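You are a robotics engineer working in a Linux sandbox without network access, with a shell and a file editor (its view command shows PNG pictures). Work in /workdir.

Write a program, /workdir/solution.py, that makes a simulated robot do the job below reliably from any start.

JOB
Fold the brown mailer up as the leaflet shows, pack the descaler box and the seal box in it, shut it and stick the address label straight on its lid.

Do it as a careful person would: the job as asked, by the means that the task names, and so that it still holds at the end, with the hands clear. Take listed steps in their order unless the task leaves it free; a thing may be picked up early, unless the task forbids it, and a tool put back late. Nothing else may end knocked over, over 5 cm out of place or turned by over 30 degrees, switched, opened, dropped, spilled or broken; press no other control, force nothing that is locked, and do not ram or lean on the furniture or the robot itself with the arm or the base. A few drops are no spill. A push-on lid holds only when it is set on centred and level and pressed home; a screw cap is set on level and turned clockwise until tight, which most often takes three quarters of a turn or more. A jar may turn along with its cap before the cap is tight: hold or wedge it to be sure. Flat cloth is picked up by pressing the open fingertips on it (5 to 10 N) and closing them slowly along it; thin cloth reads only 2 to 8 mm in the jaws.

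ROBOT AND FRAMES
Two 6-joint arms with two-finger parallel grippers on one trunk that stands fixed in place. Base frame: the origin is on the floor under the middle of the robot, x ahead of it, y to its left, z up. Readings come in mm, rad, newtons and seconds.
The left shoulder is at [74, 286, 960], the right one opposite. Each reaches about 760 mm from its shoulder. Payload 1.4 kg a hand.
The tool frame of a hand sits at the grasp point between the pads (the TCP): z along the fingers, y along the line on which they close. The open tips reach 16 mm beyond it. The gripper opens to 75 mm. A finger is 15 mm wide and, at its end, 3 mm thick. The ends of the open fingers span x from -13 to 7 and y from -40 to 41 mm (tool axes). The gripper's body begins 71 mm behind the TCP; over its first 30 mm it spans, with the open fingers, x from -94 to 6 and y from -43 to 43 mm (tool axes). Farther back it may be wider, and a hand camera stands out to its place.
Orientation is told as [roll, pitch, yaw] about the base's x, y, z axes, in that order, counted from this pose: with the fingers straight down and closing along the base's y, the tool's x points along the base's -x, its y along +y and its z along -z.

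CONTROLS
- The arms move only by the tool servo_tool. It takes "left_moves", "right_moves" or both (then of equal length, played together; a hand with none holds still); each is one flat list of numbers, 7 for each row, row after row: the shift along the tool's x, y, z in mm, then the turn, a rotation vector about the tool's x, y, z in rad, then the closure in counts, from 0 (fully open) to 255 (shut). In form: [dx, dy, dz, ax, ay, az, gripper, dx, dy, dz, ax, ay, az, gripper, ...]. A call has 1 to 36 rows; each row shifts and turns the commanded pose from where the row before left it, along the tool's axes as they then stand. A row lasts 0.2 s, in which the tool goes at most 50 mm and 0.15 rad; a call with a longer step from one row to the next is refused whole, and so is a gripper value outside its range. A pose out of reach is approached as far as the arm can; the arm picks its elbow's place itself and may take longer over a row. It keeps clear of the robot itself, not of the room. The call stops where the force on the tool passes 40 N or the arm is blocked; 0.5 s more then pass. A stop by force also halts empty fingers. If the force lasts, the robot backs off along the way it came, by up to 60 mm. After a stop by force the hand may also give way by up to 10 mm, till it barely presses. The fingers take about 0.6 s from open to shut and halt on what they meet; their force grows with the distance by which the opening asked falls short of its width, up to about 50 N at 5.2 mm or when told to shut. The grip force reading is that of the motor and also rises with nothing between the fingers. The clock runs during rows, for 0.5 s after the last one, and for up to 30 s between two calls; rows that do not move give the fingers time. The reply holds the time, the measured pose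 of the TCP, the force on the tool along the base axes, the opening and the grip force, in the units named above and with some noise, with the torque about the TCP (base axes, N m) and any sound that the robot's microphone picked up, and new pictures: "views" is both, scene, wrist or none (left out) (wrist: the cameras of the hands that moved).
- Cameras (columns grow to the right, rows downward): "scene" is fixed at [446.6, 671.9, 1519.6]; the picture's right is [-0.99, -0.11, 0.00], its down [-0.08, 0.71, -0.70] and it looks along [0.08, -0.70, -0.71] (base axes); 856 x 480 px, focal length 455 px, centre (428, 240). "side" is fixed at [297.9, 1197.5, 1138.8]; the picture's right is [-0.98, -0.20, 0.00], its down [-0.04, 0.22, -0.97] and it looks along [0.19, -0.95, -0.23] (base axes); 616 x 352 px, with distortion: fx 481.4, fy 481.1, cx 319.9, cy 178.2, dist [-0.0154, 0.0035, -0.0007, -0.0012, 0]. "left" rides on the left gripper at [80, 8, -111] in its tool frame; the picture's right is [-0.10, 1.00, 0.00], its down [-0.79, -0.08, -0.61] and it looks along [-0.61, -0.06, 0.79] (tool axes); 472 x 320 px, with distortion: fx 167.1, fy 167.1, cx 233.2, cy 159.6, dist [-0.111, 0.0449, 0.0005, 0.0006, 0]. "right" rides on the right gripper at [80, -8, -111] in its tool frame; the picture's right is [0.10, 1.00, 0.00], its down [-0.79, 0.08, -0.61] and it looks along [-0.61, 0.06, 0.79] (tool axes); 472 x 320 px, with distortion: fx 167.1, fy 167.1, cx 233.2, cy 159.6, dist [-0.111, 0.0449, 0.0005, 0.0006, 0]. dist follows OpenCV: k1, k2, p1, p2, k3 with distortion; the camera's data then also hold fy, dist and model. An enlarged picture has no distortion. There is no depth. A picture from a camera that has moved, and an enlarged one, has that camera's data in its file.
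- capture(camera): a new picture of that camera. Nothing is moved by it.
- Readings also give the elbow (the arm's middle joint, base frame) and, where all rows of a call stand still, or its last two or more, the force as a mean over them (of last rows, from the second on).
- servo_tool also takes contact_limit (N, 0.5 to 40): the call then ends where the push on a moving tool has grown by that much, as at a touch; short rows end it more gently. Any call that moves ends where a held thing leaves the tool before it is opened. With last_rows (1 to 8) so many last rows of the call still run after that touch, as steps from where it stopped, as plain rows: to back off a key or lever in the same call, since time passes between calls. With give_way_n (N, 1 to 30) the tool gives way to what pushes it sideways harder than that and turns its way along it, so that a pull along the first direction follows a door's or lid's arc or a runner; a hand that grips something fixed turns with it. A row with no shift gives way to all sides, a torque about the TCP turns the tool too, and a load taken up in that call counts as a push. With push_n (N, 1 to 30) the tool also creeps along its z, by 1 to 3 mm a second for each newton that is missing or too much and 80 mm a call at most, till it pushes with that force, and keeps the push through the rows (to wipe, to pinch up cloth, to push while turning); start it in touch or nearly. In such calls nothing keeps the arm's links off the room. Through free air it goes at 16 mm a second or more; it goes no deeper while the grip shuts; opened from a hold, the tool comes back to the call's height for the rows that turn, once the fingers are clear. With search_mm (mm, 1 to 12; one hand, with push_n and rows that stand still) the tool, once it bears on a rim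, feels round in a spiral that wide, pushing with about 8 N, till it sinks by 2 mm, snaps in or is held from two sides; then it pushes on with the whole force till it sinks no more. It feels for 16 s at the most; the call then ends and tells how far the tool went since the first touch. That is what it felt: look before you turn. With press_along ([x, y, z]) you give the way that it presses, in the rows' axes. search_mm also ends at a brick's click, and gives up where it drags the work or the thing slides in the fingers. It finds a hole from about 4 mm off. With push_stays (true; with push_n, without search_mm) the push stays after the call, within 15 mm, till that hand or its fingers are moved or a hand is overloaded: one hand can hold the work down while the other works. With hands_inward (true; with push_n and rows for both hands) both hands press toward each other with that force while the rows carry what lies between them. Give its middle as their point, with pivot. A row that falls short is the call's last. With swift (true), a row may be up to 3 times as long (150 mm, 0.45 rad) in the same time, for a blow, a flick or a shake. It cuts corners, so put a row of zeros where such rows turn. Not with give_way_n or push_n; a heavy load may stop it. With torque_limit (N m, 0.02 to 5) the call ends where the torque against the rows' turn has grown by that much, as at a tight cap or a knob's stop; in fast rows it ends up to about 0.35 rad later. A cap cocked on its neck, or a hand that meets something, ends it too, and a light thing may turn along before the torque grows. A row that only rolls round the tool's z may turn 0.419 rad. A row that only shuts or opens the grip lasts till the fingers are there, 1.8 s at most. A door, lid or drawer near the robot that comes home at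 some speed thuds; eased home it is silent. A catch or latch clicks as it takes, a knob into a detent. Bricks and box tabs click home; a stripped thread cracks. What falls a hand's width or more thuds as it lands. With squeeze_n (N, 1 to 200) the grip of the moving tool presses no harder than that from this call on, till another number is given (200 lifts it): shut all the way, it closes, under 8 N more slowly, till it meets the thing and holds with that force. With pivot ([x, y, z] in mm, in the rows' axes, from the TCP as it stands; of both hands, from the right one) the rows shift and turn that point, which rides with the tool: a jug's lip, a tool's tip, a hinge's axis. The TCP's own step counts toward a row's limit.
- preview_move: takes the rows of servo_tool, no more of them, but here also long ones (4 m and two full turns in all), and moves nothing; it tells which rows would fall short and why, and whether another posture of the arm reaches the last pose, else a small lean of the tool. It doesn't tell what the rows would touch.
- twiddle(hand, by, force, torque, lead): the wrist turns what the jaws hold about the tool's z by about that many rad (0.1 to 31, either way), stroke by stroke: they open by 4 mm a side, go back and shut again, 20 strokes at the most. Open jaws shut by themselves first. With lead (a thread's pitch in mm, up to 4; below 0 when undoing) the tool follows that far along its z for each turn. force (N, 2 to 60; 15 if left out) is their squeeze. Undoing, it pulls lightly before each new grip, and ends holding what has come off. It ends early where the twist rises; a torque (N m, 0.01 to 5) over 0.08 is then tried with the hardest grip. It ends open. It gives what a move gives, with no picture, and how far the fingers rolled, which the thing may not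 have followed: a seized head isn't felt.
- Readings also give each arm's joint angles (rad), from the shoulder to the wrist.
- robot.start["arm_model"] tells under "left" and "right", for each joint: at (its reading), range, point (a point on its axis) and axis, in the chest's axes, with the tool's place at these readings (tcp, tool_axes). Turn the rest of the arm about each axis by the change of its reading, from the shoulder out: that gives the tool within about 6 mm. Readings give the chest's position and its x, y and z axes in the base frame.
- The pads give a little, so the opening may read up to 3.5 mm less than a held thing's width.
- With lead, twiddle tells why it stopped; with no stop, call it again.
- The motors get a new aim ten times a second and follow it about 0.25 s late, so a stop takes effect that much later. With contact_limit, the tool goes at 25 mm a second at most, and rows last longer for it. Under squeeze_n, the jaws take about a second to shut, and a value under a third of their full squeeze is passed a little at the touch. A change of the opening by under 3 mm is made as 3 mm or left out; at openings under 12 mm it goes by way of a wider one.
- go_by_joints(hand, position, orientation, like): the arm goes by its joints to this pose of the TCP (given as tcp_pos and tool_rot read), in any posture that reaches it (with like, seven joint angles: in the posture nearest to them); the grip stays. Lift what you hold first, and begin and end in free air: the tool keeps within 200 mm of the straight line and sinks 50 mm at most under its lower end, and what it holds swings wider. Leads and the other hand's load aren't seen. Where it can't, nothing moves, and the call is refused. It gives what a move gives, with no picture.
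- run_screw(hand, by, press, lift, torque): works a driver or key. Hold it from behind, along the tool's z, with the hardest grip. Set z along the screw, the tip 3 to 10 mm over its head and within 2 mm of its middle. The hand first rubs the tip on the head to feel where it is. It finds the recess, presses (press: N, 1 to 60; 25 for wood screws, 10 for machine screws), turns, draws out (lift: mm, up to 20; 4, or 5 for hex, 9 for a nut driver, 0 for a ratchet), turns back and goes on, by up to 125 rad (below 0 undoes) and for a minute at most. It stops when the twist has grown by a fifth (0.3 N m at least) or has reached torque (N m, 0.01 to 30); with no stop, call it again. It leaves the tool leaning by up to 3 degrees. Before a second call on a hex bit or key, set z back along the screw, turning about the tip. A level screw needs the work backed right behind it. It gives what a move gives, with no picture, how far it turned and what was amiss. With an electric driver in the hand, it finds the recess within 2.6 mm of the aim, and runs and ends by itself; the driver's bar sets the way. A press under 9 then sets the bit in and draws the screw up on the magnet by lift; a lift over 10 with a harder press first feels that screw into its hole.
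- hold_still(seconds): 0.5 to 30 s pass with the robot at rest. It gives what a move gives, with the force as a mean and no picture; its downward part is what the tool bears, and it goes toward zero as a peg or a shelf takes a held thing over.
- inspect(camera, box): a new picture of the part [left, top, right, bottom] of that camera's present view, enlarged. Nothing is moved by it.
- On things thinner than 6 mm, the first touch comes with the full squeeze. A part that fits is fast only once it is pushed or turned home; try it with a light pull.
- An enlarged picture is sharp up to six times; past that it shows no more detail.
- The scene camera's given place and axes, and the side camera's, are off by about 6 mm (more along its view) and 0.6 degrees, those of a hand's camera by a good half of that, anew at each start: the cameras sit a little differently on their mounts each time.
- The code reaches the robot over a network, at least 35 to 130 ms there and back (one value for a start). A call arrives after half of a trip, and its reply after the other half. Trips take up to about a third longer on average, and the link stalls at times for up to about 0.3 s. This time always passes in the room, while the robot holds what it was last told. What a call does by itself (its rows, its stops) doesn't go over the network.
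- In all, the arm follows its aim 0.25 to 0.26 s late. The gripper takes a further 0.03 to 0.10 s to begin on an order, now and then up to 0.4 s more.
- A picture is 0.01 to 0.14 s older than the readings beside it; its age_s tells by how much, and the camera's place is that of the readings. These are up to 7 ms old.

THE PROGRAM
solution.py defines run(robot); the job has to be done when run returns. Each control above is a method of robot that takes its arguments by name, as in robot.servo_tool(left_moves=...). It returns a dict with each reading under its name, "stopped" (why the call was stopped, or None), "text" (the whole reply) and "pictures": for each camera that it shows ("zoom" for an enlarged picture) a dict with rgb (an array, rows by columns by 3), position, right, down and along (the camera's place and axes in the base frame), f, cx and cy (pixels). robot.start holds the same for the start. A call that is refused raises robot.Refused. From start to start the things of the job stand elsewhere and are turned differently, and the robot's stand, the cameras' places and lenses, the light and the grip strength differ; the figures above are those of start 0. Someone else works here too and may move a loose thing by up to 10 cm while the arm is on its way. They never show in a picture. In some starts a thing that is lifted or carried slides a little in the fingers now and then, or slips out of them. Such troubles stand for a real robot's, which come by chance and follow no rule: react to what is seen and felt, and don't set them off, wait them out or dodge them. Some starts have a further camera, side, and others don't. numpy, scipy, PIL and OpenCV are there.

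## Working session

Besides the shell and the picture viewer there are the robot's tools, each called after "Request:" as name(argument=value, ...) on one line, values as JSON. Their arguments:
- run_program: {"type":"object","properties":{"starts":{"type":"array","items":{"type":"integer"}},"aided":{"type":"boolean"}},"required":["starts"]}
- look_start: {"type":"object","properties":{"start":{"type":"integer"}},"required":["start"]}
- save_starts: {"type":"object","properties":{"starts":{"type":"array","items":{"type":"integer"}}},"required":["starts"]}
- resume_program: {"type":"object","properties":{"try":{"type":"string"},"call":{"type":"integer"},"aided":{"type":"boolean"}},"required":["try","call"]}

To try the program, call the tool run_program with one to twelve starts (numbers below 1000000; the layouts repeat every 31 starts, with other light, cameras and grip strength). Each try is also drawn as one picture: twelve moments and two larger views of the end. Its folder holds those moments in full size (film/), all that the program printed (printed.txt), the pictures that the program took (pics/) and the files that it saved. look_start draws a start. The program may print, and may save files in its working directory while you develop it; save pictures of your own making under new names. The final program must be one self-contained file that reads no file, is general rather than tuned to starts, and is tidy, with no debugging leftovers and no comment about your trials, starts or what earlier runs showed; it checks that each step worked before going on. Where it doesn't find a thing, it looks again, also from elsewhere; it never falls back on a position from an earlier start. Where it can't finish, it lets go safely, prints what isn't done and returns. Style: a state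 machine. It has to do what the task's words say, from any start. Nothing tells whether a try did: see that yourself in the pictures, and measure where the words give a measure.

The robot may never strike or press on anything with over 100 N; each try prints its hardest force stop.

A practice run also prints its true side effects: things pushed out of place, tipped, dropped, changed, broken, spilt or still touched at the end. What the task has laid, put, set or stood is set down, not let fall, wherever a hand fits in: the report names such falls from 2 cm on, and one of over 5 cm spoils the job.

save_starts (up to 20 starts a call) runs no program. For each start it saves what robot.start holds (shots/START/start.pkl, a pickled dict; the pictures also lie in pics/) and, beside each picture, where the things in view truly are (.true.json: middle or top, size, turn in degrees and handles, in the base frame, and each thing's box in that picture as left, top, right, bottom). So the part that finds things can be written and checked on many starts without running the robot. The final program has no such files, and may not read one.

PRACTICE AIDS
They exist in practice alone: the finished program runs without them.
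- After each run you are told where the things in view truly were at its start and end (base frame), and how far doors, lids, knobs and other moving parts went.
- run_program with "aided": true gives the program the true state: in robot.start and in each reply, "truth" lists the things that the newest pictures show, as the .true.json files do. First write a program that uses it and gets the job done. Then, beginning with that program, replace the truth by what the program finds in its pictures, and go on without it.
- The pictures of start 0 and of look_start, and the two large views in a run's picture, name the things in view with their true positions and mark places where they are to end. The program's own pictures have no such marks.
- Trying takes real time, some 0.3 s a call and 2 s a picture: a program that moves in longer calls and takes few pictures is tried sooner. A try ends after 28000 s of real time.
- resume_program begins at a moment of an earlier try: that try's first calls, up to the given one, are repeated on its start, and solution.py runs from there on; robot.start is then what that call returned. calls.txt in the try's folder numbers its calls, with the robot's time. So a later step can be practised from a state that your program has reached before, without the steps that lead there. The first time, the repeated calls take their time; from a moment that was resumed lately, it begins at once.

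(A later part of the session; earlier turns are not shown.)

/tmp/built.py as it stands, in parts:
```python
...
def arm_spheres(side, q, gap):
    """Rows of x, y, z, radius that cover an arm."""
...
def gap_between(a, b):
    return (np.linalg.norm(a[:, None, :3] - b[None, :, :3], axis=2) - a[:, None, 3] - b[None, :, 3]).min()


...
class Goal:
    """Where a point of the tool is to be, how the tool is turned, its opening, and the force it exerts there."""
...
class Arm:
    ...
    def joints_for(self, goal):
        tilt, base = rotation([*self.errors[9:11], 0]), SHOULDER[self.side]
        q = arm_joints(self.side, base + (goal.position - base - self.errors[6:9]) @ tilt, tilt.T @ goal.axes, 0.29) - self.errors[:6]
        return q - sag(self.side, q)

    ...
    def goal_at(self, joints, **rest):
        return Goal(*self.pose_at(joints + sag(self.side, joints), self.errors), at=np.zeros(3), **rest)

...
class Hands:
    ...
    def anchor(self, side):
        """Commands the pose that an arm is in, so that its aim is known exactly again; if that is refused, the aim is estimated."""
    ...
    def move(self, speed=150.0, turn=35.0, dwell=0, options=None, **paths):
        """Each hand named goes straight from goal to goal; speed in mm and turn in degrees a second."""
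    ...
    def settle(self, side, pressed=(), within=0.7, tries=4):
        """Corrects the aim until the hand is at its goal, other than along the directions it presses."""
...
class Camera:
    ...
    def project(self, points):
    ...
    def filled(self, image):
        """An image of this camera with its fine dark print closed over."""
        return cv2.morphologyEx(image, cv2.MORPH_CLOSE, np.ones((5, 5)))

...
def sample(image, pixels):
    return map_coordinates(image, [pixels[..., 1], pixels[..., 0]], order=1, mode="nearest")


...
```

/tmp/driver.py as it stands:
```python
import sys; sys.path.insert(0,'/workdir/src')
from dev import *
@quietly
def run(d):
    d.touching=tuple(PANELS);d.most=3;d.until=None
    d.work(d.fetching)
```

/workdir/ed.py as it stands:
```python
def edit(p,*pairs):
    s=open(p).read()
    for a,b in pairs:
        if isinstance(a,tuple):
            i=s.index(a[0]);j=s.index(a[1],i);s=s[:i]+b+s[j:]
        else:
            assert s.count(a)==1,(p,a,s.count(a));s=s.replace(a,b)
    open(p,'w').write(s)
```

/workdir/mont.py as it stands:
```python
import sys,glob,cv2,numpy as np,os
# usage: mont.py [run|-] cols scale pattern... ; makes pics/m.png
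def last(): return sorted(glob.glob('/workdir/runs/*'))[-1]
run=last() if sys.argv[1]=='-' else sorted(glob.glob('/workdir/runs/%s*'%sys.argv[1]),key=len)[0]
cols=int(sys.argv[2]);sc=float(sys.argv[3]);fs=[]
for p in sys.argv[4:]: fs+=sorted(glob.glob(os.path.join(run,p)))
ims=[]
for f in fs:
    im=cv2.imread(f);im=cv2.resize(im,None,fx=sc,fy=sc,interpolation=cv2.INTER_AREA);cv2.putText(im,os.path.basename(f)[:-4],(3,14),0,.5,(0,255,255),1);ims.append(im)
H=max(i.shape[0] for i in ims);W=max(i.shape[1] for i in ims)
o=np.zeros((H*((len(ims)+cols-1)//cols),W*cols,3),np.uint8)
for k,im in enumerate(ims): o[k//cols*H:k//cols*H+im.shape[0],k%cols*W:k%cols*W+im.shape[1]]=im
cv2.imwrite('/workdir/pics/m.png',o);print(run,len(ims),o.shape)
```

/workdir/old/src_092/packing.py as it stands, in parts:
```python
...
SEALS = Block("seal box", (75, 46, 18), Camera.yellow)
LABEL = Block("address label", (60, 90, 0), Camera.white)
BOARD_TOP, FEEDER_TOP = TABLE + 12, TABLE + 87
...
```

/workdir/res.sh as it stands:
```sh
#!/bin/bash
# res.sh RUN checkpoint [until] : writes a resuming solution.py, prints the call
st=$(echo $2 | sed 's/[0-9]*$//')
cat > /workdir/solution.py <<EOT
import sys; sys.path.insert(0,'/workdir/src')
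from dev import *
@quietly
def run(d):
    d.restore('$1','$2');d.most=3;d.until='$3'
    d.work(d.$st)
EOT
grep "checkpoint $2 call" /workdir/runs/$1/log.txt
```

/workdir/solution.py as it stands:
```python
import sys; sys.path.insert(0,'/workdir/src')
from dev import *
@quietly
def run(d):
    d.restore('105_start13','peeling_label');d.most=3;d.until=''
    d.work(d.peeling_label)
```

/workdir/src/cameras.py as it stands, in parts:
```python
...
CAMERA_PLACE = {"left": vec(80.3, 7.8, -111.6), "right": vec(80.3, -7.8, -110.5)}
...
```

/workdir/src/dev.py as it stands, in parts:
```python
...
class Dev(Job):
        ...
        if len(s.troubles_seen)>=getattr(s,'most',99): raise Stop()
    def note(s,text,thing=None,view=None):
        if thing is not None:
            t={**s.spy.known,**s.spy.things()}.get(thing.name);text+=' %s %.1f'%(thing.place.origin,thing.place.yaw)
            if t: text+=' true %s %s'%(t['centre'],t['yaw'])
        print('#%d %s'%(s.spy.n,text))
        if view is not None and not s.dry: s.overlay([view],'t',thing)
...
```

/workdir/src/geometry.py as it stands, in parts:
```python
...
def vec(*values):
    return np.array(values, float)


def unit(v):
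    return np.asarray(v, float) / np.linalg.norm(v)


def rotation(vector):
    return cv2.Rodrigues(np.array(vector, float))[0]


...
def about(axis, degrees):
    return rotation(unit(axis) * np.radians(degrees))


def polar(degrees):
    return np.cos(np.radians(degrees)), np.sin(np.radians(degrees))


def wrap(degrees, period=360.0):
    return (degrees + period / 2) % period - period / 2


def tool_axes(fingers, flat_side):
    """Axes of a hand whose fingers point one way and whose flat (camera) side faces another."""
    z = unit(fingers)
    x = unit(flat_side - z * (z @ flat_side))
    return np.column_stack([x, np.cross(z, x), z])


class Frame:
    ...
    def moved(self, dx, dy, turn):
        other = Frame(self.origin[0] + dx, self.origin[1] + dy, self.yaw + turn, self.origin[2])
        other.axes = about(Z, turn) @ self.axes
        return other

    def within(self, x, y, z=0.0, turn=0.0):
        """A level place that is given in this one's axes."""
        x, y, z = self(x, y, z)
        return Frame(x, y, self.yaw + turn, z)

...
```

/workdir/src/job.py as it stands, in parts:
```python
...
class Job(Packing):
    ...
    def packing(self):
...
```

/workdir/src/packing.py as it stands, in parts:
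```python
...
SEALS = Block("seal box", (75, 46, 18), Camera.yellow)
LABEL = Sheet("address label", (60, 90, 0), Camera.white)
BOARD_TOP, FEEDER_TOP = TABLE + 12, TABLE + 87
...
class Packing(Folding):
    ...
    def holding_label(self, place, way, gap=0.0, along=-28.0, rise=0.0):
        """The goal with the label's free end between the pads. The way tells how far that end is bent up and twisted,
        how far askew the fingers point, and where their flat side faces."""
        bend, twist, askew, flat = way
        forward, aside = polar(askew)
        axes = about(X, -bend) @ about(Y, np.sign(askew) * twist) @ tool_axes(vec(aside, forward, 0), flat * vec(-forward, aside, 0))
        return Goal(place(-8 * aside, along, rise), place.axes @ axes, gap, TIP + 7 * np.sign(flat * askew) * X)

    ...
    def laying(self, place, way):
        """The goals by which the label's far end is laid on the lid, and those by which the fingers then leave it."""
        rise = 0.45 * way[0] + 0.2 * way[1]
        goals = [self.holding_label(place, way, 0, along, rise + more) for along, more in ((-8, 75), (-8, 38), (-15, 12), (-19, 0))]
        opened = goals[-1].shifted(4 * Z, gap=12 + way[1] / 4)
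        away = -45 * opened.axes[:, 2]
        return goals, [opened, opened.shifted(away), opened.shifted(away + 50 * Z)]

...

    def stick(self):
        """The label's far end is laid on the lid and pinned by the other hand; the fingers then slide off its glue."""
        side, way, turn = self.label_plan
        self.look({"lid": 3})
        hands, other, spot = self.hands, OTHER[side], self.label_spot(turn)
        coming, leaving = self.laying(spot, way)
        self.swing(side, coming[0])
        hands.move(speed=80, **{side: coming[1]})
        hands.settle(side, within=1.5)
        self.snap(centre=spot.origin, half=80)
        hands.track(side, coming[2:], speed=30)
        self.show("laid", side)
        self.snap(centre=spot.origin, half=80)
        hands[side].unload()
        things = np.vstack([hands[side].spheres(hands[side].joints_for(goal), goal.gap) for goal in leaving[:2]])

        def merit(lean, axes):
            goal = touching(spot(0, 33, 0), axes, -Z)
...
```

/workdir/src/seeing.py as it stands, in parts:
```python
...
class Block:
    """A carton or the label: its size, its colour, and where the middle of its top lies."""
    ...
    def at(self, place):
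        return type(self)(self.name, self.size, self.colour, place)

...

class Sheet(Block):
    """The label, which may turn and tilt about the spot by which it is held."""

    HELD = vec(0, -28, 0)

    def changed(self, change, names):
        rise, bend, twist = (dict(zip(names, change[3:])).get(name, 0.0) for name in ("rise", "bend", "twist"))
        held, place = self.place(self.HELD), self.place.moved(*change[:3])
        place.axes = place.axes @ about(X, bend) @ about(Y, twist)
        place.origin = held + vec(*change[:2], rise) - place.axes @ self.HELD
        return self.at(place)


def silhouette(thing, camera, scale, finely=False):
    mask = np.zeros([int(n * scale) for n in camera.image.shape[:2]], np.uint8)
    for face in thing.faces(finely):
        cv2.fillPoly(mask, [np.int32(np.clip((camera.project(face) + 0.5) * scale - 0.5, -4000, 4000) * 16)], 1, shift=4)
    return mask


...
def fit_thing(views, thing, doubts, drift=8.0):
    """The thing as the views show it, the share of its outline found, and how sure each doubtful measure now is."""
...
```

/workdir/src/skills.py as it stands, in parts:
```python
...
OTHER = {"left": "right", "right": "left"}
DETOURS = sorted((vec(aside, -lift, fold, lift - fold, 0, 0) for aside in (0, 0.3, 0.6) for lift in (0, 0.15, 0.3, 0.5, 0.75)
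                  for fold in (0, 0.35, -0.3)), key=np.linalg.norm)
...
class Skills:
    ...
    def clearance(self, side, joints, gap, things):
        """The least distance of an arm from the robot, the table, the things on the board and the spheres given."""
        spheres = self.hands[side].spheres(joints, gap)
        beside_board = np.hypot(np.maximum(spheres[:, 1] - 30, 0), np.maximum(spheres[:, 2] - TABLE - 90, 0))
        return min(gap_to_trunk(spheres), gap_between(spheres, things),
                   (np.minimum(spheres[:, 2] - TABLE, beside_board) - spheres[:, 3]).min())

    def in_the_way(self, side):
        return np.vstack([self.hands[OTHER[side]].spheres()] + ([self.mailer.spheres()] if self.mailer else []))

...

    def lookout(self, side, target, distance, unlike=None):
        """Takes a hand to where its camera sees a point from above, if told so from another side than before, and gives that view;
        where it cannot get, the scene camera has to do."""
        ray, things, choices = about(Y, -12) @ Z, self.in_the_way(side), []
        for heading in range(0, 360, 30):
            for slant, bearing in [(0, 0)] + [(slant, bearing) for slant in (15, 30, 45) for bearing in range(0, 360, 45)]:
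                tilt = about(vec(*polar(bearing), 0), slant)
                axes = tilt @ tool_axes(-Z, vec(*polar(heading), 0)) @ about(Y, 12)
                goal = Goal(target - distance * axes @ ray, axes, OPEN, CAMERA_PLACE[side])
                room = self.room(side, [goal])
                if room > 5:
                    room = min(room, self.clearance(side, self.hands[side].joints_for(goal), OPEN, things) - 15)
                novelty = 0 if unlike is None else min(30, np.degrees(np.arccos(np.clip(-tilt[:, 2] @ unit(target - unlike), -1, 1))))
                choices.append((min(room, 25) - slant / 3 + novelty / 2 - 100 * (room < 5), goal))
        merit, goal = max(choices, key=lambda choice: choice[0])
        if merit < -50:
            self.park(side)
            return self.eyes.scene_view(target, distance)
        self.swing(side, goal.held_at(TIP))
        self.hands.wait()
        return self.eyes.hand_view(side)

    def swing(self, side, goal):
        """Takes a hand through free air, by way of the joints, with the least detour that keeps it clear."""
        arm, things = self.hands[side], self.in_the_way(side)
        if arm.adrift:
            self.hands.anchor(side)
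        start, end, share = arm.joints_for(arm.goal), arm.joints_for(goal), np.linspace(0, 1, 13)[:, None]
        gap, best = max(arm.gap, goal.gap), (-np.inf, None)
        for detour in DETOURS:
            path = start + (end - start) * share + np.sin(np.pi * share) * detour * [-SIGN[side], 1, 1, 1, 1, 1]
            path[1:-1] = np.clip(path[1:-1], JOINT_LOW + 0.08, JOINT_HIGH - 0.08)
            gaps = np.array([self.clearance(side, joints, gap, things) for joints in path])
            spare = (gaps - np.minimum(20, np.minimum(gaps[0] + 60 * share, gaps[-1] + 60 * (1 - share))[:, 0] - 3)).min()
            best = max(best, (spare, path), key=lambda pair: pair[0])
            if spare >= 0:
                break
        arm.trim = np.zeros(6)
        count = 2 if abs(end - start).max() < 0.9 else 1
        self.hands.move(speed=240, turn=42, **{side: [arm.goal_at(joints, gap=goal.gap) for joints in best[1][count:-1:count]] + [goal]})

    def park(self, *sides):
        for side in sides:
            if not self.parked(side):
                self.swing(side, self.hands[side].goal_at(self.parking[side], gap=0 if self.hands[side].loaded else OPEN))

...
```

View /workdir/pics/m.png

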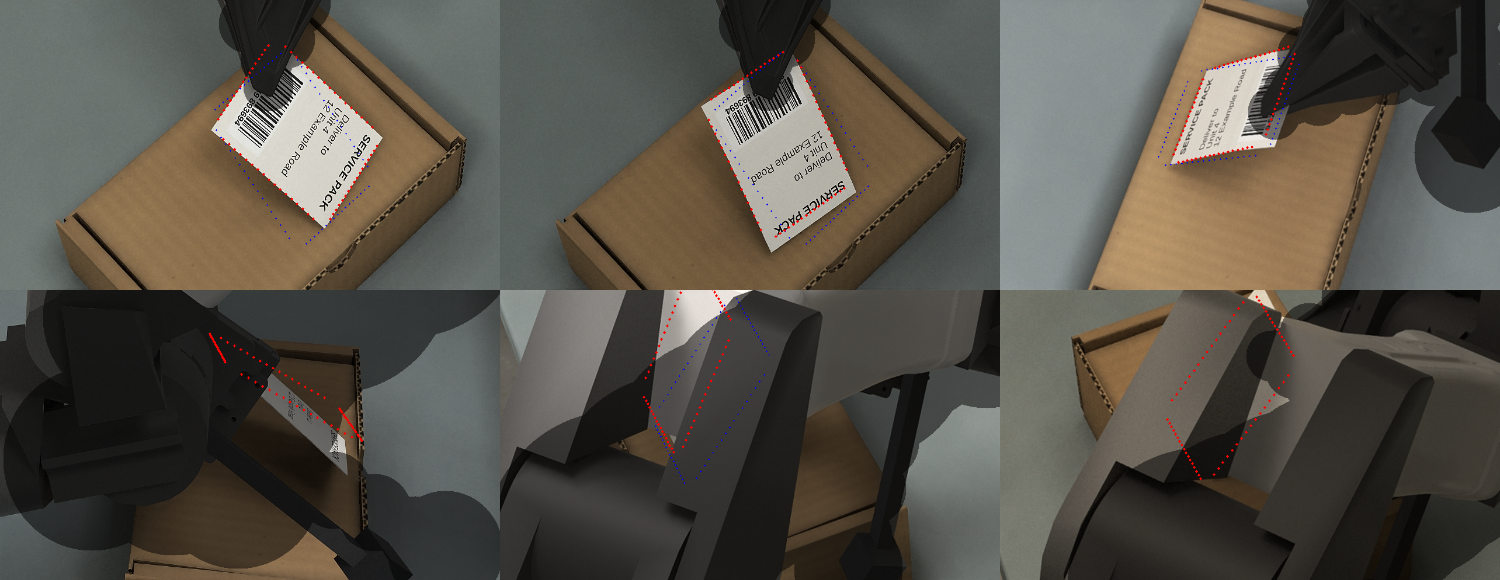

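```bash
cd /workdir; ls pics | head -50; grep -l -i leaflet runs/00*/solution.py | head
```

```text
m.png
m2.png
```

```bash
cd /workdir && python3 - <<'EOF'
from ed import edit
edit('src/seeing.py',
(("class Sheet(Block):","def silhouette("),'''class Sheet(Block):
    """The label in hand: it may turn and tilt about the spot by which it is held, and hang in the hand's shadow."""

    def changed(self, change, names):
        spot, (rise, bend, twist) = vec(0, -28, 0), change[3:]
        place = self.place.moved(*change[:3])
        place.axes = place.axes @ about(X, bend) @ about(Y, twist)
        place.origin = self.place(spot) + vec(*change[:2], rise) - place.axes @ spot
        return self.at(place)

    def looks(self, view):
        least = view.camera.filled(view.camera.image.min(2))
        pixels = view.camera.project(self.place(np.mgrid[-24:25:4, -8:36:4, :1].reshape(3, -1).T))
        tint = (least / np.percentile(sample(least, pixels), 70) - 0.4) / 0.5
        return np.clip(tint, 0, 1), tint, view.hidden


'''))
edit('src/skills.py',
(("    def lookout(self","        merit, goal = max(choices"),'''    def lookout(self, side, target, distance, unlike=None, facing=Z):
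        """Takes a hand to where its camera sees a point past the other arm, best from above or from where it faces,
        if told so from another side than before, and gives that view; where it cannot get, the scene camera has to do."""
        ray, things, choices = about(Y, -12) @ Z, self.in_the_way(side), []
        other = self.hands[OTHER[side]]
        other = arm_spheres(other.side, other.joints, other.gap)
        for slant, bearing in [(0, 0)] + [(slant, bearing) for slant in (15, 30, 45) for bearing in range(0, 360, 45)]:
            tilt = about(vec(*polar(bearing), 0), slant)
            sight = np.linspace((*target, 40), (*target + distance * tilt[:, 2], 0), 12)
            novelty = 0 if unlike is None else min(30, angle_between(tilt[:, 2], unlike - target))
            worth = novelty / 2 - angle_between(tilt[:, 2], facing) / 3 + min(0, gap_between(sight, other)) / 2
            for heading in range(0, 360, 30):
                axes = tilt @ tool_axes(-Z, vec(*polar(heading), 0)) @ about(Y, 12)
                goal = Goal(target - distance * axes @ ray, axes, OPEN, CAMERA_PLACE[side])
                room = self.room(side, [goal])
                if room > 5:
                    room = min(room, self.clearance(side, self.hands[side].joints_for(goal), OPEN, things) - 15)
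                choices.append((min(room, 25) + worth - 100 * (room < 5), goal))
'''))
edit('src/geometry.py',
("def wrap(",'''def angle_between(a, b):
    return np.degrees(np.arccos(np.clip(unit(a) @ unit(b), -1, 1)))


def wrap('''))
edit('src/packing.py',("""LABEL = Sheet("address label",""","""LABEL = Block("address label","""),
("""        axes = about(X, -bend) @ about(Y, np.sign(askew) * twist) @ tool_axes""","""        axes = rotation(np.radians([-bend, np.sign(askew) * twist, 0])) @ tool_axes"""),
("""((-8, 75), (-8, 38), (-15, 12), (-19, 0))""","""((-8, 80), (-8, 55), (-8, 36), (-15, 12), (-19, 0))"""),
("""    def stick(self):
""",'''    def hanging_askew(self, side, spot, way):
        """By how many degrees the label that hangs over a spot would come to lie askew, as the other hand's camera sees it."""
        flat, hovering = self.holding_label(spot, (0, 0, *way[2:])), self.laying(spot, way)[0][1]
        place, turn = spot.moved(0, 0, 0), hovering.axes @ flat.axes.T
        place.origin, place.axes = hovering.position + turn @ (spot.origin - flat.position), turn @ spot.axes
        view = self.lookout(OTHER[side], place.origin, 210, facing=place.axes[:, 2] + Z)
        label, share, _ = fit_thing([view], Sheet(LABEL.name, LABEL.size, place=place), {"rise": 4, "bend": 10, "twist": 8}, 10)
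        turn = spot.axes.T @ label.place.axes
        askew = np.degrees(np.arctan2(turn[1, 0] - turn[0, 1], turn[0, 0] + turn[1, 1]))
        self.note(f"   hangs {share:.2f} askew {askew:.1f}", label, view)
        return askew if share > 0.6 else 0.0

    def straighten(self, side, spot, way):
        """Holds the label over a spot and turns it till it hangs straight; gives the goals by which it is then laid."""
        aimed, askew = spot, 0.0
        for _ in range(4):
            places = [aimed.within(0, -19, 0, -share * askew).within(0, 19) for share in (1, 0.6, 0.3)]
            aimed = next((place for place in places if all(map(self.hands[side].reaches, sum(self.laying(place, way), [])))), aimed)
            self.hands.move(speed=80, **{side: self.laying(aimed, way)[0][1]})
            self.hands.settle(side, within=1.5)
            askew = self.hanging_askew(side, spot, way)
            if abs(askew) < 1.2:
                break
        return self.laying(aimed, way)

    def stick(self):
'''),
("""        coming, leaving = self.laying(spot, way)
        self.swing(side, coming[0])
        hands.move(speed=80, **{side: coming[1]})
        hands.settle(side, within=1.5)
""","""        self.swing(side, self.laying(spot, way)[0][0])
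        coming, leaving = self.straighten(side, spot, way)
"""))
EOF
./res.sh 105_start13 peeling_label
```

```text
checkpoint peeling_label call 799
```

Request:
resume_program(try="105_start13", call=799, aided=true)

```text
start 13: the program ran to its end; ended at 1463 s after 148 calls; force stops 0; side effects: none; picture: runs/109_start13/film.png
truly, at the start (base frame, mm): brown mailer middle [362.0, 130.0, 741.0], turned -71.0 degrees; descaler box middle [375.0, -413.0, 762.0], turned -8.0 degrees; brown mailer inside top [365.0, 131.0, 743.0], turned -71.0 degrees; seal box middle [386.0, -329.0, 761.0], turned -8.0 degrees; address label middle [399.0, -232.0, 827.0], turned -8.0 degrees; brown mailer right front ear middle [315.0, -16.0, 741.0], turned to -0.0 degrees (shut 90.0, open 0.0); brown mailer front wall middle [274.0, 99.0, 741.0], turned to 0.0 degrees (shut 90.0, open 0.0); brown mailer right outer wall middle [404.0, 7.0, 741.0], turned to 0.0 degrees (shut 90.0, open 0.0); brown mailer right wall top middle [416.0, -26.0, 741.0], turned to 0.0 degrees (shut 90.0, open 0.0); brown mailer right inner wall middle [427.0, -58.0, 741.0], turned to 0.0 degrees (shut 90.0, open 0.0); brown mailer left front ear middle [235.0, 215.0, 741.0], turned to -0.0 degrees (shut 90.0, open 0.0); label feeder middle [404.0, -194.0, 789.0], turned -8.0 degrees; brown mailer right back ear middle [489.0, 45.0, 741.0], turned to 0.0 degrees (shut 90.0, open 0.0); brown mailer back wall middle [449.0, 161.0, 741.0], turned to -0.0 degrees (shut 90.0, open 0.0); brown mailer left outer wall middle [319.0, 253.0, 741.0], turned to 0.0 degrees (shut 90.0, open 0.0); brown mailer left wall top middle [307.0, 286.0, 741.0], turned to 0.0 degrees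 (shut 90.0, open 0.0)
truly, at the end (base frame, mm): brown mailer middle [344.0, 197.0, 741.0], turned -87.0 degrees; address label middle [347.0, 184.0, 804.0], turned 93.0 degrees; service pack board middle [391.0, -299.0, 746.0], turned -8.0 degrees; label feeder middle [405.0, -194.0, 789.0], turned -8.0 degrees
truly, parts that move: brown mailer right front ear turns from 90 (shut) to 0 (open) degrees: -0 at the start, -0 to 89.5 on the way, 89.5 at the end; brown mailer front wall turns from 90 (shut) to 0 (open) degrees: 0 at the start, 0 to 89.4 on the way, 89.4 at the end; brown mailer right outer wall turns from 90 (shut) to 0 (open) degrees: 0 at the start, 0 to 89.6 on the way, 89.6 at the end; brown mailer right wall top turns from 90 (shut) to 0 (open) degrees: 0 at the start, 0 to 84.5 on the way, 84.5 at the end; brown mailer right inner wall turns from 90 (shut) to 0 (open) degrees: 0 at the start, 0 to 94.8 on the way, 94.8 at the end; brown mailer left front ear turns from 90 (shut) to 0 (open) degrees: -0 at the start, -0 to 89.5 on the way, 89.5 at the end; brown mailer right back ear turns from 90 (shut) to 0 (open) degrees: 0 at the start, 0 to 0 on the way, 0 at the end; brown mailer back wall turns from 90 (shut) to 0 (open) degrees: -0 at the start, -0 to 91.1 on the way, 91 at the end
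reached
checking
#843 sticking_label: a move was cut short: row 1 (row 1: the arm would meet the other arm; short by 7.0 mm and
```

```bash
cd /workdir && cut -c1-110 runs/109_start13/log.txt; python3 mont.py 109_start13 3 0.55 'ov_*t0.png'
```

```text
#799 MARK peeling_label t1186 |  y0 
checkpoint peeling_label2 call 799
#802    close 0.89 0.97 [ 408.4 -233.9  827. ] -8.0 true [400.0, -232.0, 827.0] -8.0
#803 plan (6.8125, 'right', (35, 24, 60, 1), (40, 0, 60, 1), 180)
#810 astride |r e0,0,0 F2,-4,4 o2 |  y0 B?91 F?89 LID?91 RI=94 rw=90 RO=89 RT=84 TF?88
#816 MARK sticking_label t1222 |  y0 B=91 F=89 LI=98 lw=91 LO=89 LT=80 LID=91 RI=94 rw?90 RO=89 RT=84 TF?88
checkpoint sticking_label call 816
#817 feeder 81 50 of 207
#819   seen q0.72 [353.6 196. ] -87.2 lid=108~6 |  y0 B=91 F=89 lfe=89 LI=98 lw=91 LO=89 LT=80 LID=91 RI=94 rw
#828    hangs 1.00 askew -5.7 [344.7 182.7 858.6] 85.5 true [335.0, 185.0, 856.0] 89.0
#836    hangs 1.00 askew -2.2 [346.1 183.3 859.2] 88.7 true [336.0, 185.0, 856.0] 93.0
   #840 extra {'left hand out of reach, approached as far as the arm can': 'row 24 (row 24: the arm would meet
   #842 extra {'left hand out of reach, approached as far as the arm can': 'row 1 (row 1: the arm would meet t
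Trouble in sticking label: a move was cut short: row 1 (row 1: the arm would meet the other arm; short by 7.0 
#843 TROUBLE a move was cut short: row 1 (row 1: the arm would meet the other arm; short by 7.0 mm and 0.07 ra
#843 trouble |l e-0,0,0 F0,-0,0 o0 |r e-0,-0,1 F-1,1,1 o2 |  y0 B=91 F=89 lfe=89 LI=98 lw=91 LO=89 LT=80 LID=9
   #847 extra {'left hand out of reach, approached as far as the arm can': 'row 2 (row 2: the arm would meet t
#855   seen q0.85 [354.9 196. ] -87.2  |  y0 B?91 F?89 lfe?89 LI?98 lw?91 LO?89 LT?80 LID?91 RI?94 rw?90 RO?89
#860   seen q0.98 [354.2 195.7] -87.4 lid=106~28 |  y0 B=91 F=89 lfe=89 LI=98 lw=91 LO=89 LT=80 LID=91 RI=94 r
#862   seen q0.97 [354.2 195.7] -87.4 lid=104~20 |  y0 B=91 F=89 lfe=89 LI=98 lw=91 LO=89 LT=80 LID=91 RI=94 r
#863 MARK sticking_label t1293 |  y0 B?91 F?89 lfe?89 LI?98 lw?91 LO?89 LT?80 LID?91 RI?94 rw?90 RO?89 RT?84 T
checkpoint sticking_label2 call 863
#864 feeder 121 57 of 207
#865   seen q0.85 [355. 196.] -87.2 lid=104~6 |  y0 B?91 F?89 lfe?89 LI?98 lw?91 LO?89 LT?80 LID?91 RI?94 rw?9
#871    hangs 1.00 askew -6.2 [349.  186.  861.4] 84.6 true [339.0, 188.0, 859.0] 89.0
#879    hangs 1.00 askew -2.4 [348.3 183.3 863.3] 88.5 true [338.0, 185.0, 860.0] 93.0
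#885    hangs 1.00 askew -1.5 [349.  183.  862.1] 89.3 true [339.0, 185.0, 859.0] 94.0
#889    hangs 1.00 askew -1.5 [349.1 183.  862. ] 89.3 true [339.0, 185.0, 859.0] 94.0
#893 laid |r e3,1,-1 F-1,1,0 o2 |  y0 B=91 F=89 lfe?89 LI=98 lw=91 LO=89 LT=80 LID=91 rfe=89 RI=94 rw=90 RO=89
#898 pinned |r e3,1,-1 F-1,1,0 o2 |l e-0,-1,1 F-0,0,-7 o15 |  y0 B=91 F=89 lfe?89 LI=98 lw=91 LO=89 LT=80 LID=
#906 MARK pressing_label t1360 |  y0 B?91 F?89 lfe?89 LI?98 lw?91 LO?89 LT?80 LID?91 rfe?89 RI?94 rw?90 RO?89 
checkpoint pressing_label call 906
#909    on lid 0.89 1.00 askew -0.8 [357.7 182.  804.5] -87.9 true [347.0, 184.0, 804.0] 93.0
#919 dabbed 8 |l e-2,-2,-5 F-0,0,1 o2 |  y0 B=91 F=89 lfe?89 LI=98 lw=91 LO=89 LT=80 LID=91 rfe?89 RI=94 rw=90
#931 dabbed 30 |l e1,-1,-5 F-0,0,3 o7 |  y0 B=91 F=89 lfe?89 LI=98 lw=91 LO=89 LT=80 LID=91 rfe?89 RI=94 rw=90
#940 dabbed 50 |l e-2,-2,-4 F-0,0,2 o6 |  y0 B=91 F=89 lfe?89 LI=98 lw=91 LO=89 LT=80 LID=91 rfe?89 RI=94 rw=9
#941 MARK checking t1447 |  y0 B=91 F=89 lfe?89 LI=98 lw=91 LO=89 LT=80 LID=91 rfe?89 RI=94 rw=90 RO=89 RT=84 
checkpoint checking call 941
#944    on lid 0.89 1.00 askew -0.6 [358.3 183.1 804.5] -87.8 true [347.0, 184.0, 804.0] 93.0
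#946   seen q0.99 [355.8 195.8] -87.0 lid=104~30 | 344,197,741 y-87 B?91 F?89 lfe?89 LI?98 lw?91 LO?89 LT?80 L
/workdir/runs/109_start13 9 (1056, 1557, 3)
```

```bash
cd /workdir && python3 - <<'EOF'
from ed import edit
edit('src/skills.py',
(("    def swing(self","    def park(self"),'''    def route(self, side, start, end, gap):
        """The joint angles on the least detour that keeps an arm clear between two postures, after the room that it has to spare."""
        things, share, best = self.in_the_way(side), np.linspace(0, 1, 13)[:, None], (-np.inf, None)
        for detour in DETOURS:
            path = start + (end - start) * share + np.sin(np.pi * share) * detour * [-SIGN[side], 1, 1, 1, 1, 1]
            path[1:-1] = np.clip(path[1:-1], JOINT_LOW + 0.08, JOINT_HIGH - 0.08)
            gaps = np.array([self.clearance(side, joints, gap, things) for joints in path])
            spare = (gaps - np.minimum(20, np.minimum(gaps[0] + 60 * share, gaps[-1] + 60 * (1 - share))[:, 0] - 3)).min()
            step = 2 if abs(end - start).max() < 0.9 else 1
            best = max(best, (spare, list(path[step::step])), key=lambda pair: pair[0])
            if spare >= 0:
                break
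        return best

    def swing(self, side, goal):
        """Takes a hand through free air by its joints; where no way is clear, by way of its place of rest."""
        arm, gap = self.hands[side], max(self.hands[side].gap, goal.gap)
        if arm.adrift:
            self.hands.anchor(side)
        start, end, rest = arm.joints_for(arm.goal), arm.joints_for(goal), self.parking[side]
        spare, path = self.route(side, start, end, gap)
        if spare < -3:
            legs = self.route(side, start, rest, gap), self.route(side, rest, end, gap)
            if min(legs[0][0], legs[1][0]) > spare + 3:
                path = legs[0][1] + legs[1][1]
        self.note(f"swing {side} spare {spare:.0f} {len(path)}" * int(spare < 0))
        arm.trim = np.zeros(6)
        self.hands.move(speed=240, turn=42, **{side: [arm.goal_at(joints, gap=goal.gap) for joints in path[:-1]] + [goal]})

'''))
edit('src/dev.py',("""    def note(s,text,thing=None,view=None):
""","""    def note(s,text,thing=None,view=None):
        if not text: return
"""))
edit('src/packing.py',
(("        aimed, askew = spot, 0.0","        return self.laying(aimed, way)"),'''        aimed = spot
        for _ in range(3):
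            self.hands.move(speed=80, **{side: self.laying(aimed, way)[0][1]})
            self.hands.settle(side, within=1.5)
            askew = self.hanging_askew(side, spot, way)
            self.park(OTHER[side])
            if abs(askew) < 2:
                break
            places = [aimed.within(0, -19, 0, -share * askew).within(0, 19) for share in (1, 0.6, 0.3)]
            aimed = next((place for place in places if all(map(self.hands[side].reaches, sum(self.laying(place, way), [])))), aimed)
'''))
EOF
cp /tmp/driver.py solution.py; time python3 mock.py 5 2>&1 | tail -5
```

```text
MOCK raising_right_ raise_side 374 {'right feeder': 1}
MOCK raising_right_ raise_side 375 {'right feeder': 1}
MOCK rolling_right_ roll_side 417 {'right feeder': 6}
MOCK rolling_right_ roll_side 420 {'right feeder': 8}
mock done []
real	5m30.919s
user	5m24.877s
sys	0m1.871s
```

```bash
cd /workdir && nproc && cat mock.py | head -80; time python3 mock.py 13 2>&1 | tail -5
```

```text
2
"""dry run: python3 mock.py START ; ideal arms, drawn pictures; reports clearances"""
import sys,glob,json,pickle,runpy,os; sys.path.insert(0,'/workdir/src')
import dev
from dev import *
class Mock:
    dry=True
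    class Refused(Exception): pass
    def __init__(s,n):
        s.start=pickle.load(open(f'/workdir/shots/{n}/start.pkl','rb'));s.r=dict(s.start);s.k=0
        s.c={h:[*arm_points(h,Arm(h,s.r).joints)[:2],0] for h in SIGN};s.job=None
    def set(s,arms):
        s.c={h:[*arm_points(h,a.aim)[:2],255*(1-a.goal.gap/75)] for h,a in arms.items()}
    def out(s):
        for h,c in s.c.items():
            p,R=c[:2]
            if s.job and h in s.loaded: p,R,_=arm_points(h,s.loaded[h])
            s.r[h+'_tcp_pos']=list(p);s.r[h+'_tool_rot']=list(Rotation.from_matrix(R*[-1,1,-1]).as_euler('xyz'));s.r[h+'_finger_gap']=75*(1-c[2]/255)
        return dict(s.r,stopped=None,text='')
    loaded={}
    def __getattr__(s,n): return lambda **k:s.out()
def play(self,steps,options):
    """ideal motion, with checks"""
    w={};job=JOB[0];job.spy.n+=1;self.heard+='click, click'
    for goals in (dict(zip(steps,row)) for row in zip(*steps.values())):
        for h,g in goals.items():
            a=self[h];a.goal=g;a.trim=np.zeros(6);a.aim=a.aim_for(g);a.joints=a.joints_for(g);a.gap=max(g.gap,49 if len(a.load) and a.holding else 2.3)
            for q in(a.aim,a.joints):
                if joint_room(q)<.1: w[h+' reach']=min(w.get(h+' reach',(9,)),(round(joint_room(q),2),str(np.degrees(q).round())))
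            if min(a.aim[4],np.pi-a.aim[4])<.2: w[h+' singular']=1
        def low(k,v,lim):
            if v<lim: w[k]=min(w.get(k,99),round(v))
        sp={h:arm_spheres(h,self[h].aim,self[h].gap) for h in SIGN};low('arms(aim)',gap_between(*sp.values()),5)
        for h in steps: low(h+' trunk',gap_to_trunk(sp[h]),0)
        sp={h:arm_spheres(h,self[h].joints,self[h].gap) for h in SIGN};low('arms',gap_between(*sp.values()),20)
        for h in steps:
            g=goals[h];P=hand_points(g.gap)@g.axes.T+g.position;low(h+' table',min(P[:,2].min(),(sp[h][:29,2]-sp[h][:29,3]).min())-TABLE,-.5)
            if getattr(job,'reached','') not in('surveying*','packing','peeling_label','sticking_label') and sp[h][:,1].min()<110 and not any(x.name=='find' for x in traceback.extract_stack()):
                ne=np.vstack([sp[h],job.mailer.spheres()]) if job.mailer and getattr(job,'reached','') not in('fetching','calibrating') else sp[h];ne=ne[(ne[:,1]<110)&(ne[:,2]<900)]
                if len(ne): low(h+' feeder',min(b.gaps(ne).min() for b in FEEDERS),12)
            if job.mailer:
                for name,(T,sh) in job.mailer.poses().items():
                    if name in getattr(job,'touching',()) or not any(abs(job.mailer.angles[k])>5 for k in chain(name)): continue
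                    L=(sp[h][:,:3]-sh)@T;poly=np.float32(PANELS[name][3]);near=abs(L[:,2]-1.5)<sp[h][:,3]+1
                    for l,r in zip(L[near],sp[h][near,3]):
                        if r>11: low(h+' '+name,np.hypot(max(0,-cv2.pointPolygonTest(poly,(l[0],l[1]),True)),l[2]-1.5)-r-1.5,0)
    if w:
        f=[x for x in traceback.extract_stack() if x.filename.endswith(('job.py','solution.py','skills.py','folding.py','packing.py'))][-1];key=(f.name,f.lineno,tuple(w))
        if key not in SAID or os.environ.get('ALL'): print('MOCK',getattr(job,'reached','')[:14],f.name,f.lineno,str(w).replace('np.float64',''),file=sys.stderr)
        SAID.add(key)
SAID=set()
def layout(n):
    t=json.load(open(f'/workdir/shots/{n}/pics/000_scene.true.json'));t={x['name']:x for x in (t['things'] if isinstance(t,dict) else t)}
    x=t['address label'];yaw=x['yaw'];yaw+=180*(about(Z,yaw)[:,1]@(vec(*x['centre'])-vec(*t['seal box']['centre']))<0)
    p=Frame(*x['centre'][:2],yaw,827)
    return LABEL.at(p),[Block("feeder",(120,118,75),place=p.within(0,38)),Block("board",(160,340,12),place=p.within(0,-68,-75))],[b.at(Frame(*t[b.name]['centre'][:2],t[b.name]['yaw'],752+b.size[2])) for b in(DESCALER,SEALS)]
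FEEDERS=[b for n in range(31) for b in layout(n)[1]+layout(n)[2] if max(l[:,1].max() for l in b.lines(2))>-60]
def chain(n): return [] if n is None else [n]+chain(PANELS[n][0])
def hand_points(gap):
    P=[(x,s*(gap/2+y),z) for s in(-1,1) for x,z,t in((7,16,3),(-7,16,3),(-22,-3,8),(-44,-23,15),(-64,-36,20),(-101,-47,25),(7,-50,25),(7,-70,27),(-94,-70,27)) for y in(0,t)]
    return np.array(P+[(x,y,z) for x in(-94,6) for y in(-43,43) for z in(-71,-101)]+[(x,y,z) for x in(70,105) for y in(-22,22) for z in(-100,-136)],float)
JOB=[]
if __name__=='__main__':
    Hands.play=play;Hands.settle=lambda *a,**k:None;Arm.correct=lambda *a,**k:None;Hands.wait=lambda *a,**k:None
    init=Dev.__init__
    def init2(s,r): init(s,r);JOB.append(s)
    Dev.__init__=init2;n=int(sys.argv[1]) if len(sys.argv)>1 else 0
    def fb(s):
        s.park('left','right');x,y,a=json.load(open('/workdir/truepose.json'))[n];s.mailer=s.mailer or Mailer(Frame(x,y,np.degrees(a)))
    def find(s,thing,stand=None):
        label,_,cs=layout(n);x=s.seen.get(thing.name) or {b.name:b for b in[label]+cs}[thing.name]
        s.lookout('right',x.place.origin,250);s.seen[thing.name]=x
        return x,None
    def find_label(s):
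        find(s,LABEL);s.fixtures=layout(n)[1]
    Dev.find=find;Dev.find_label=find_label;Eyes.hand_view=Eyes.scene_view=lambda *a:None
    Dev.label_is_on_feeder=lambda s:False
    def lol(s): p=s.label_spot(s.label_plan[2]);s.lookout('left',p.origin,230);return p
    Dev.label_on_lid=lol
    import packing;packing.fit_thing=lambda views,thing,*a:(thing,1,{})
    close=Dev.close_on
MOCK shutting pin 157 {'right feeder': -6}
MOCK shutting pin 159 {'right feeder': -9}
MOCK shutting pin 160 {'right feeder': -9}
MOCK shutting lift_off 177 {'right feeder': -7}
mock done []
real	0m35.581s
user	0m33.544s
sys	0m2.047s
```

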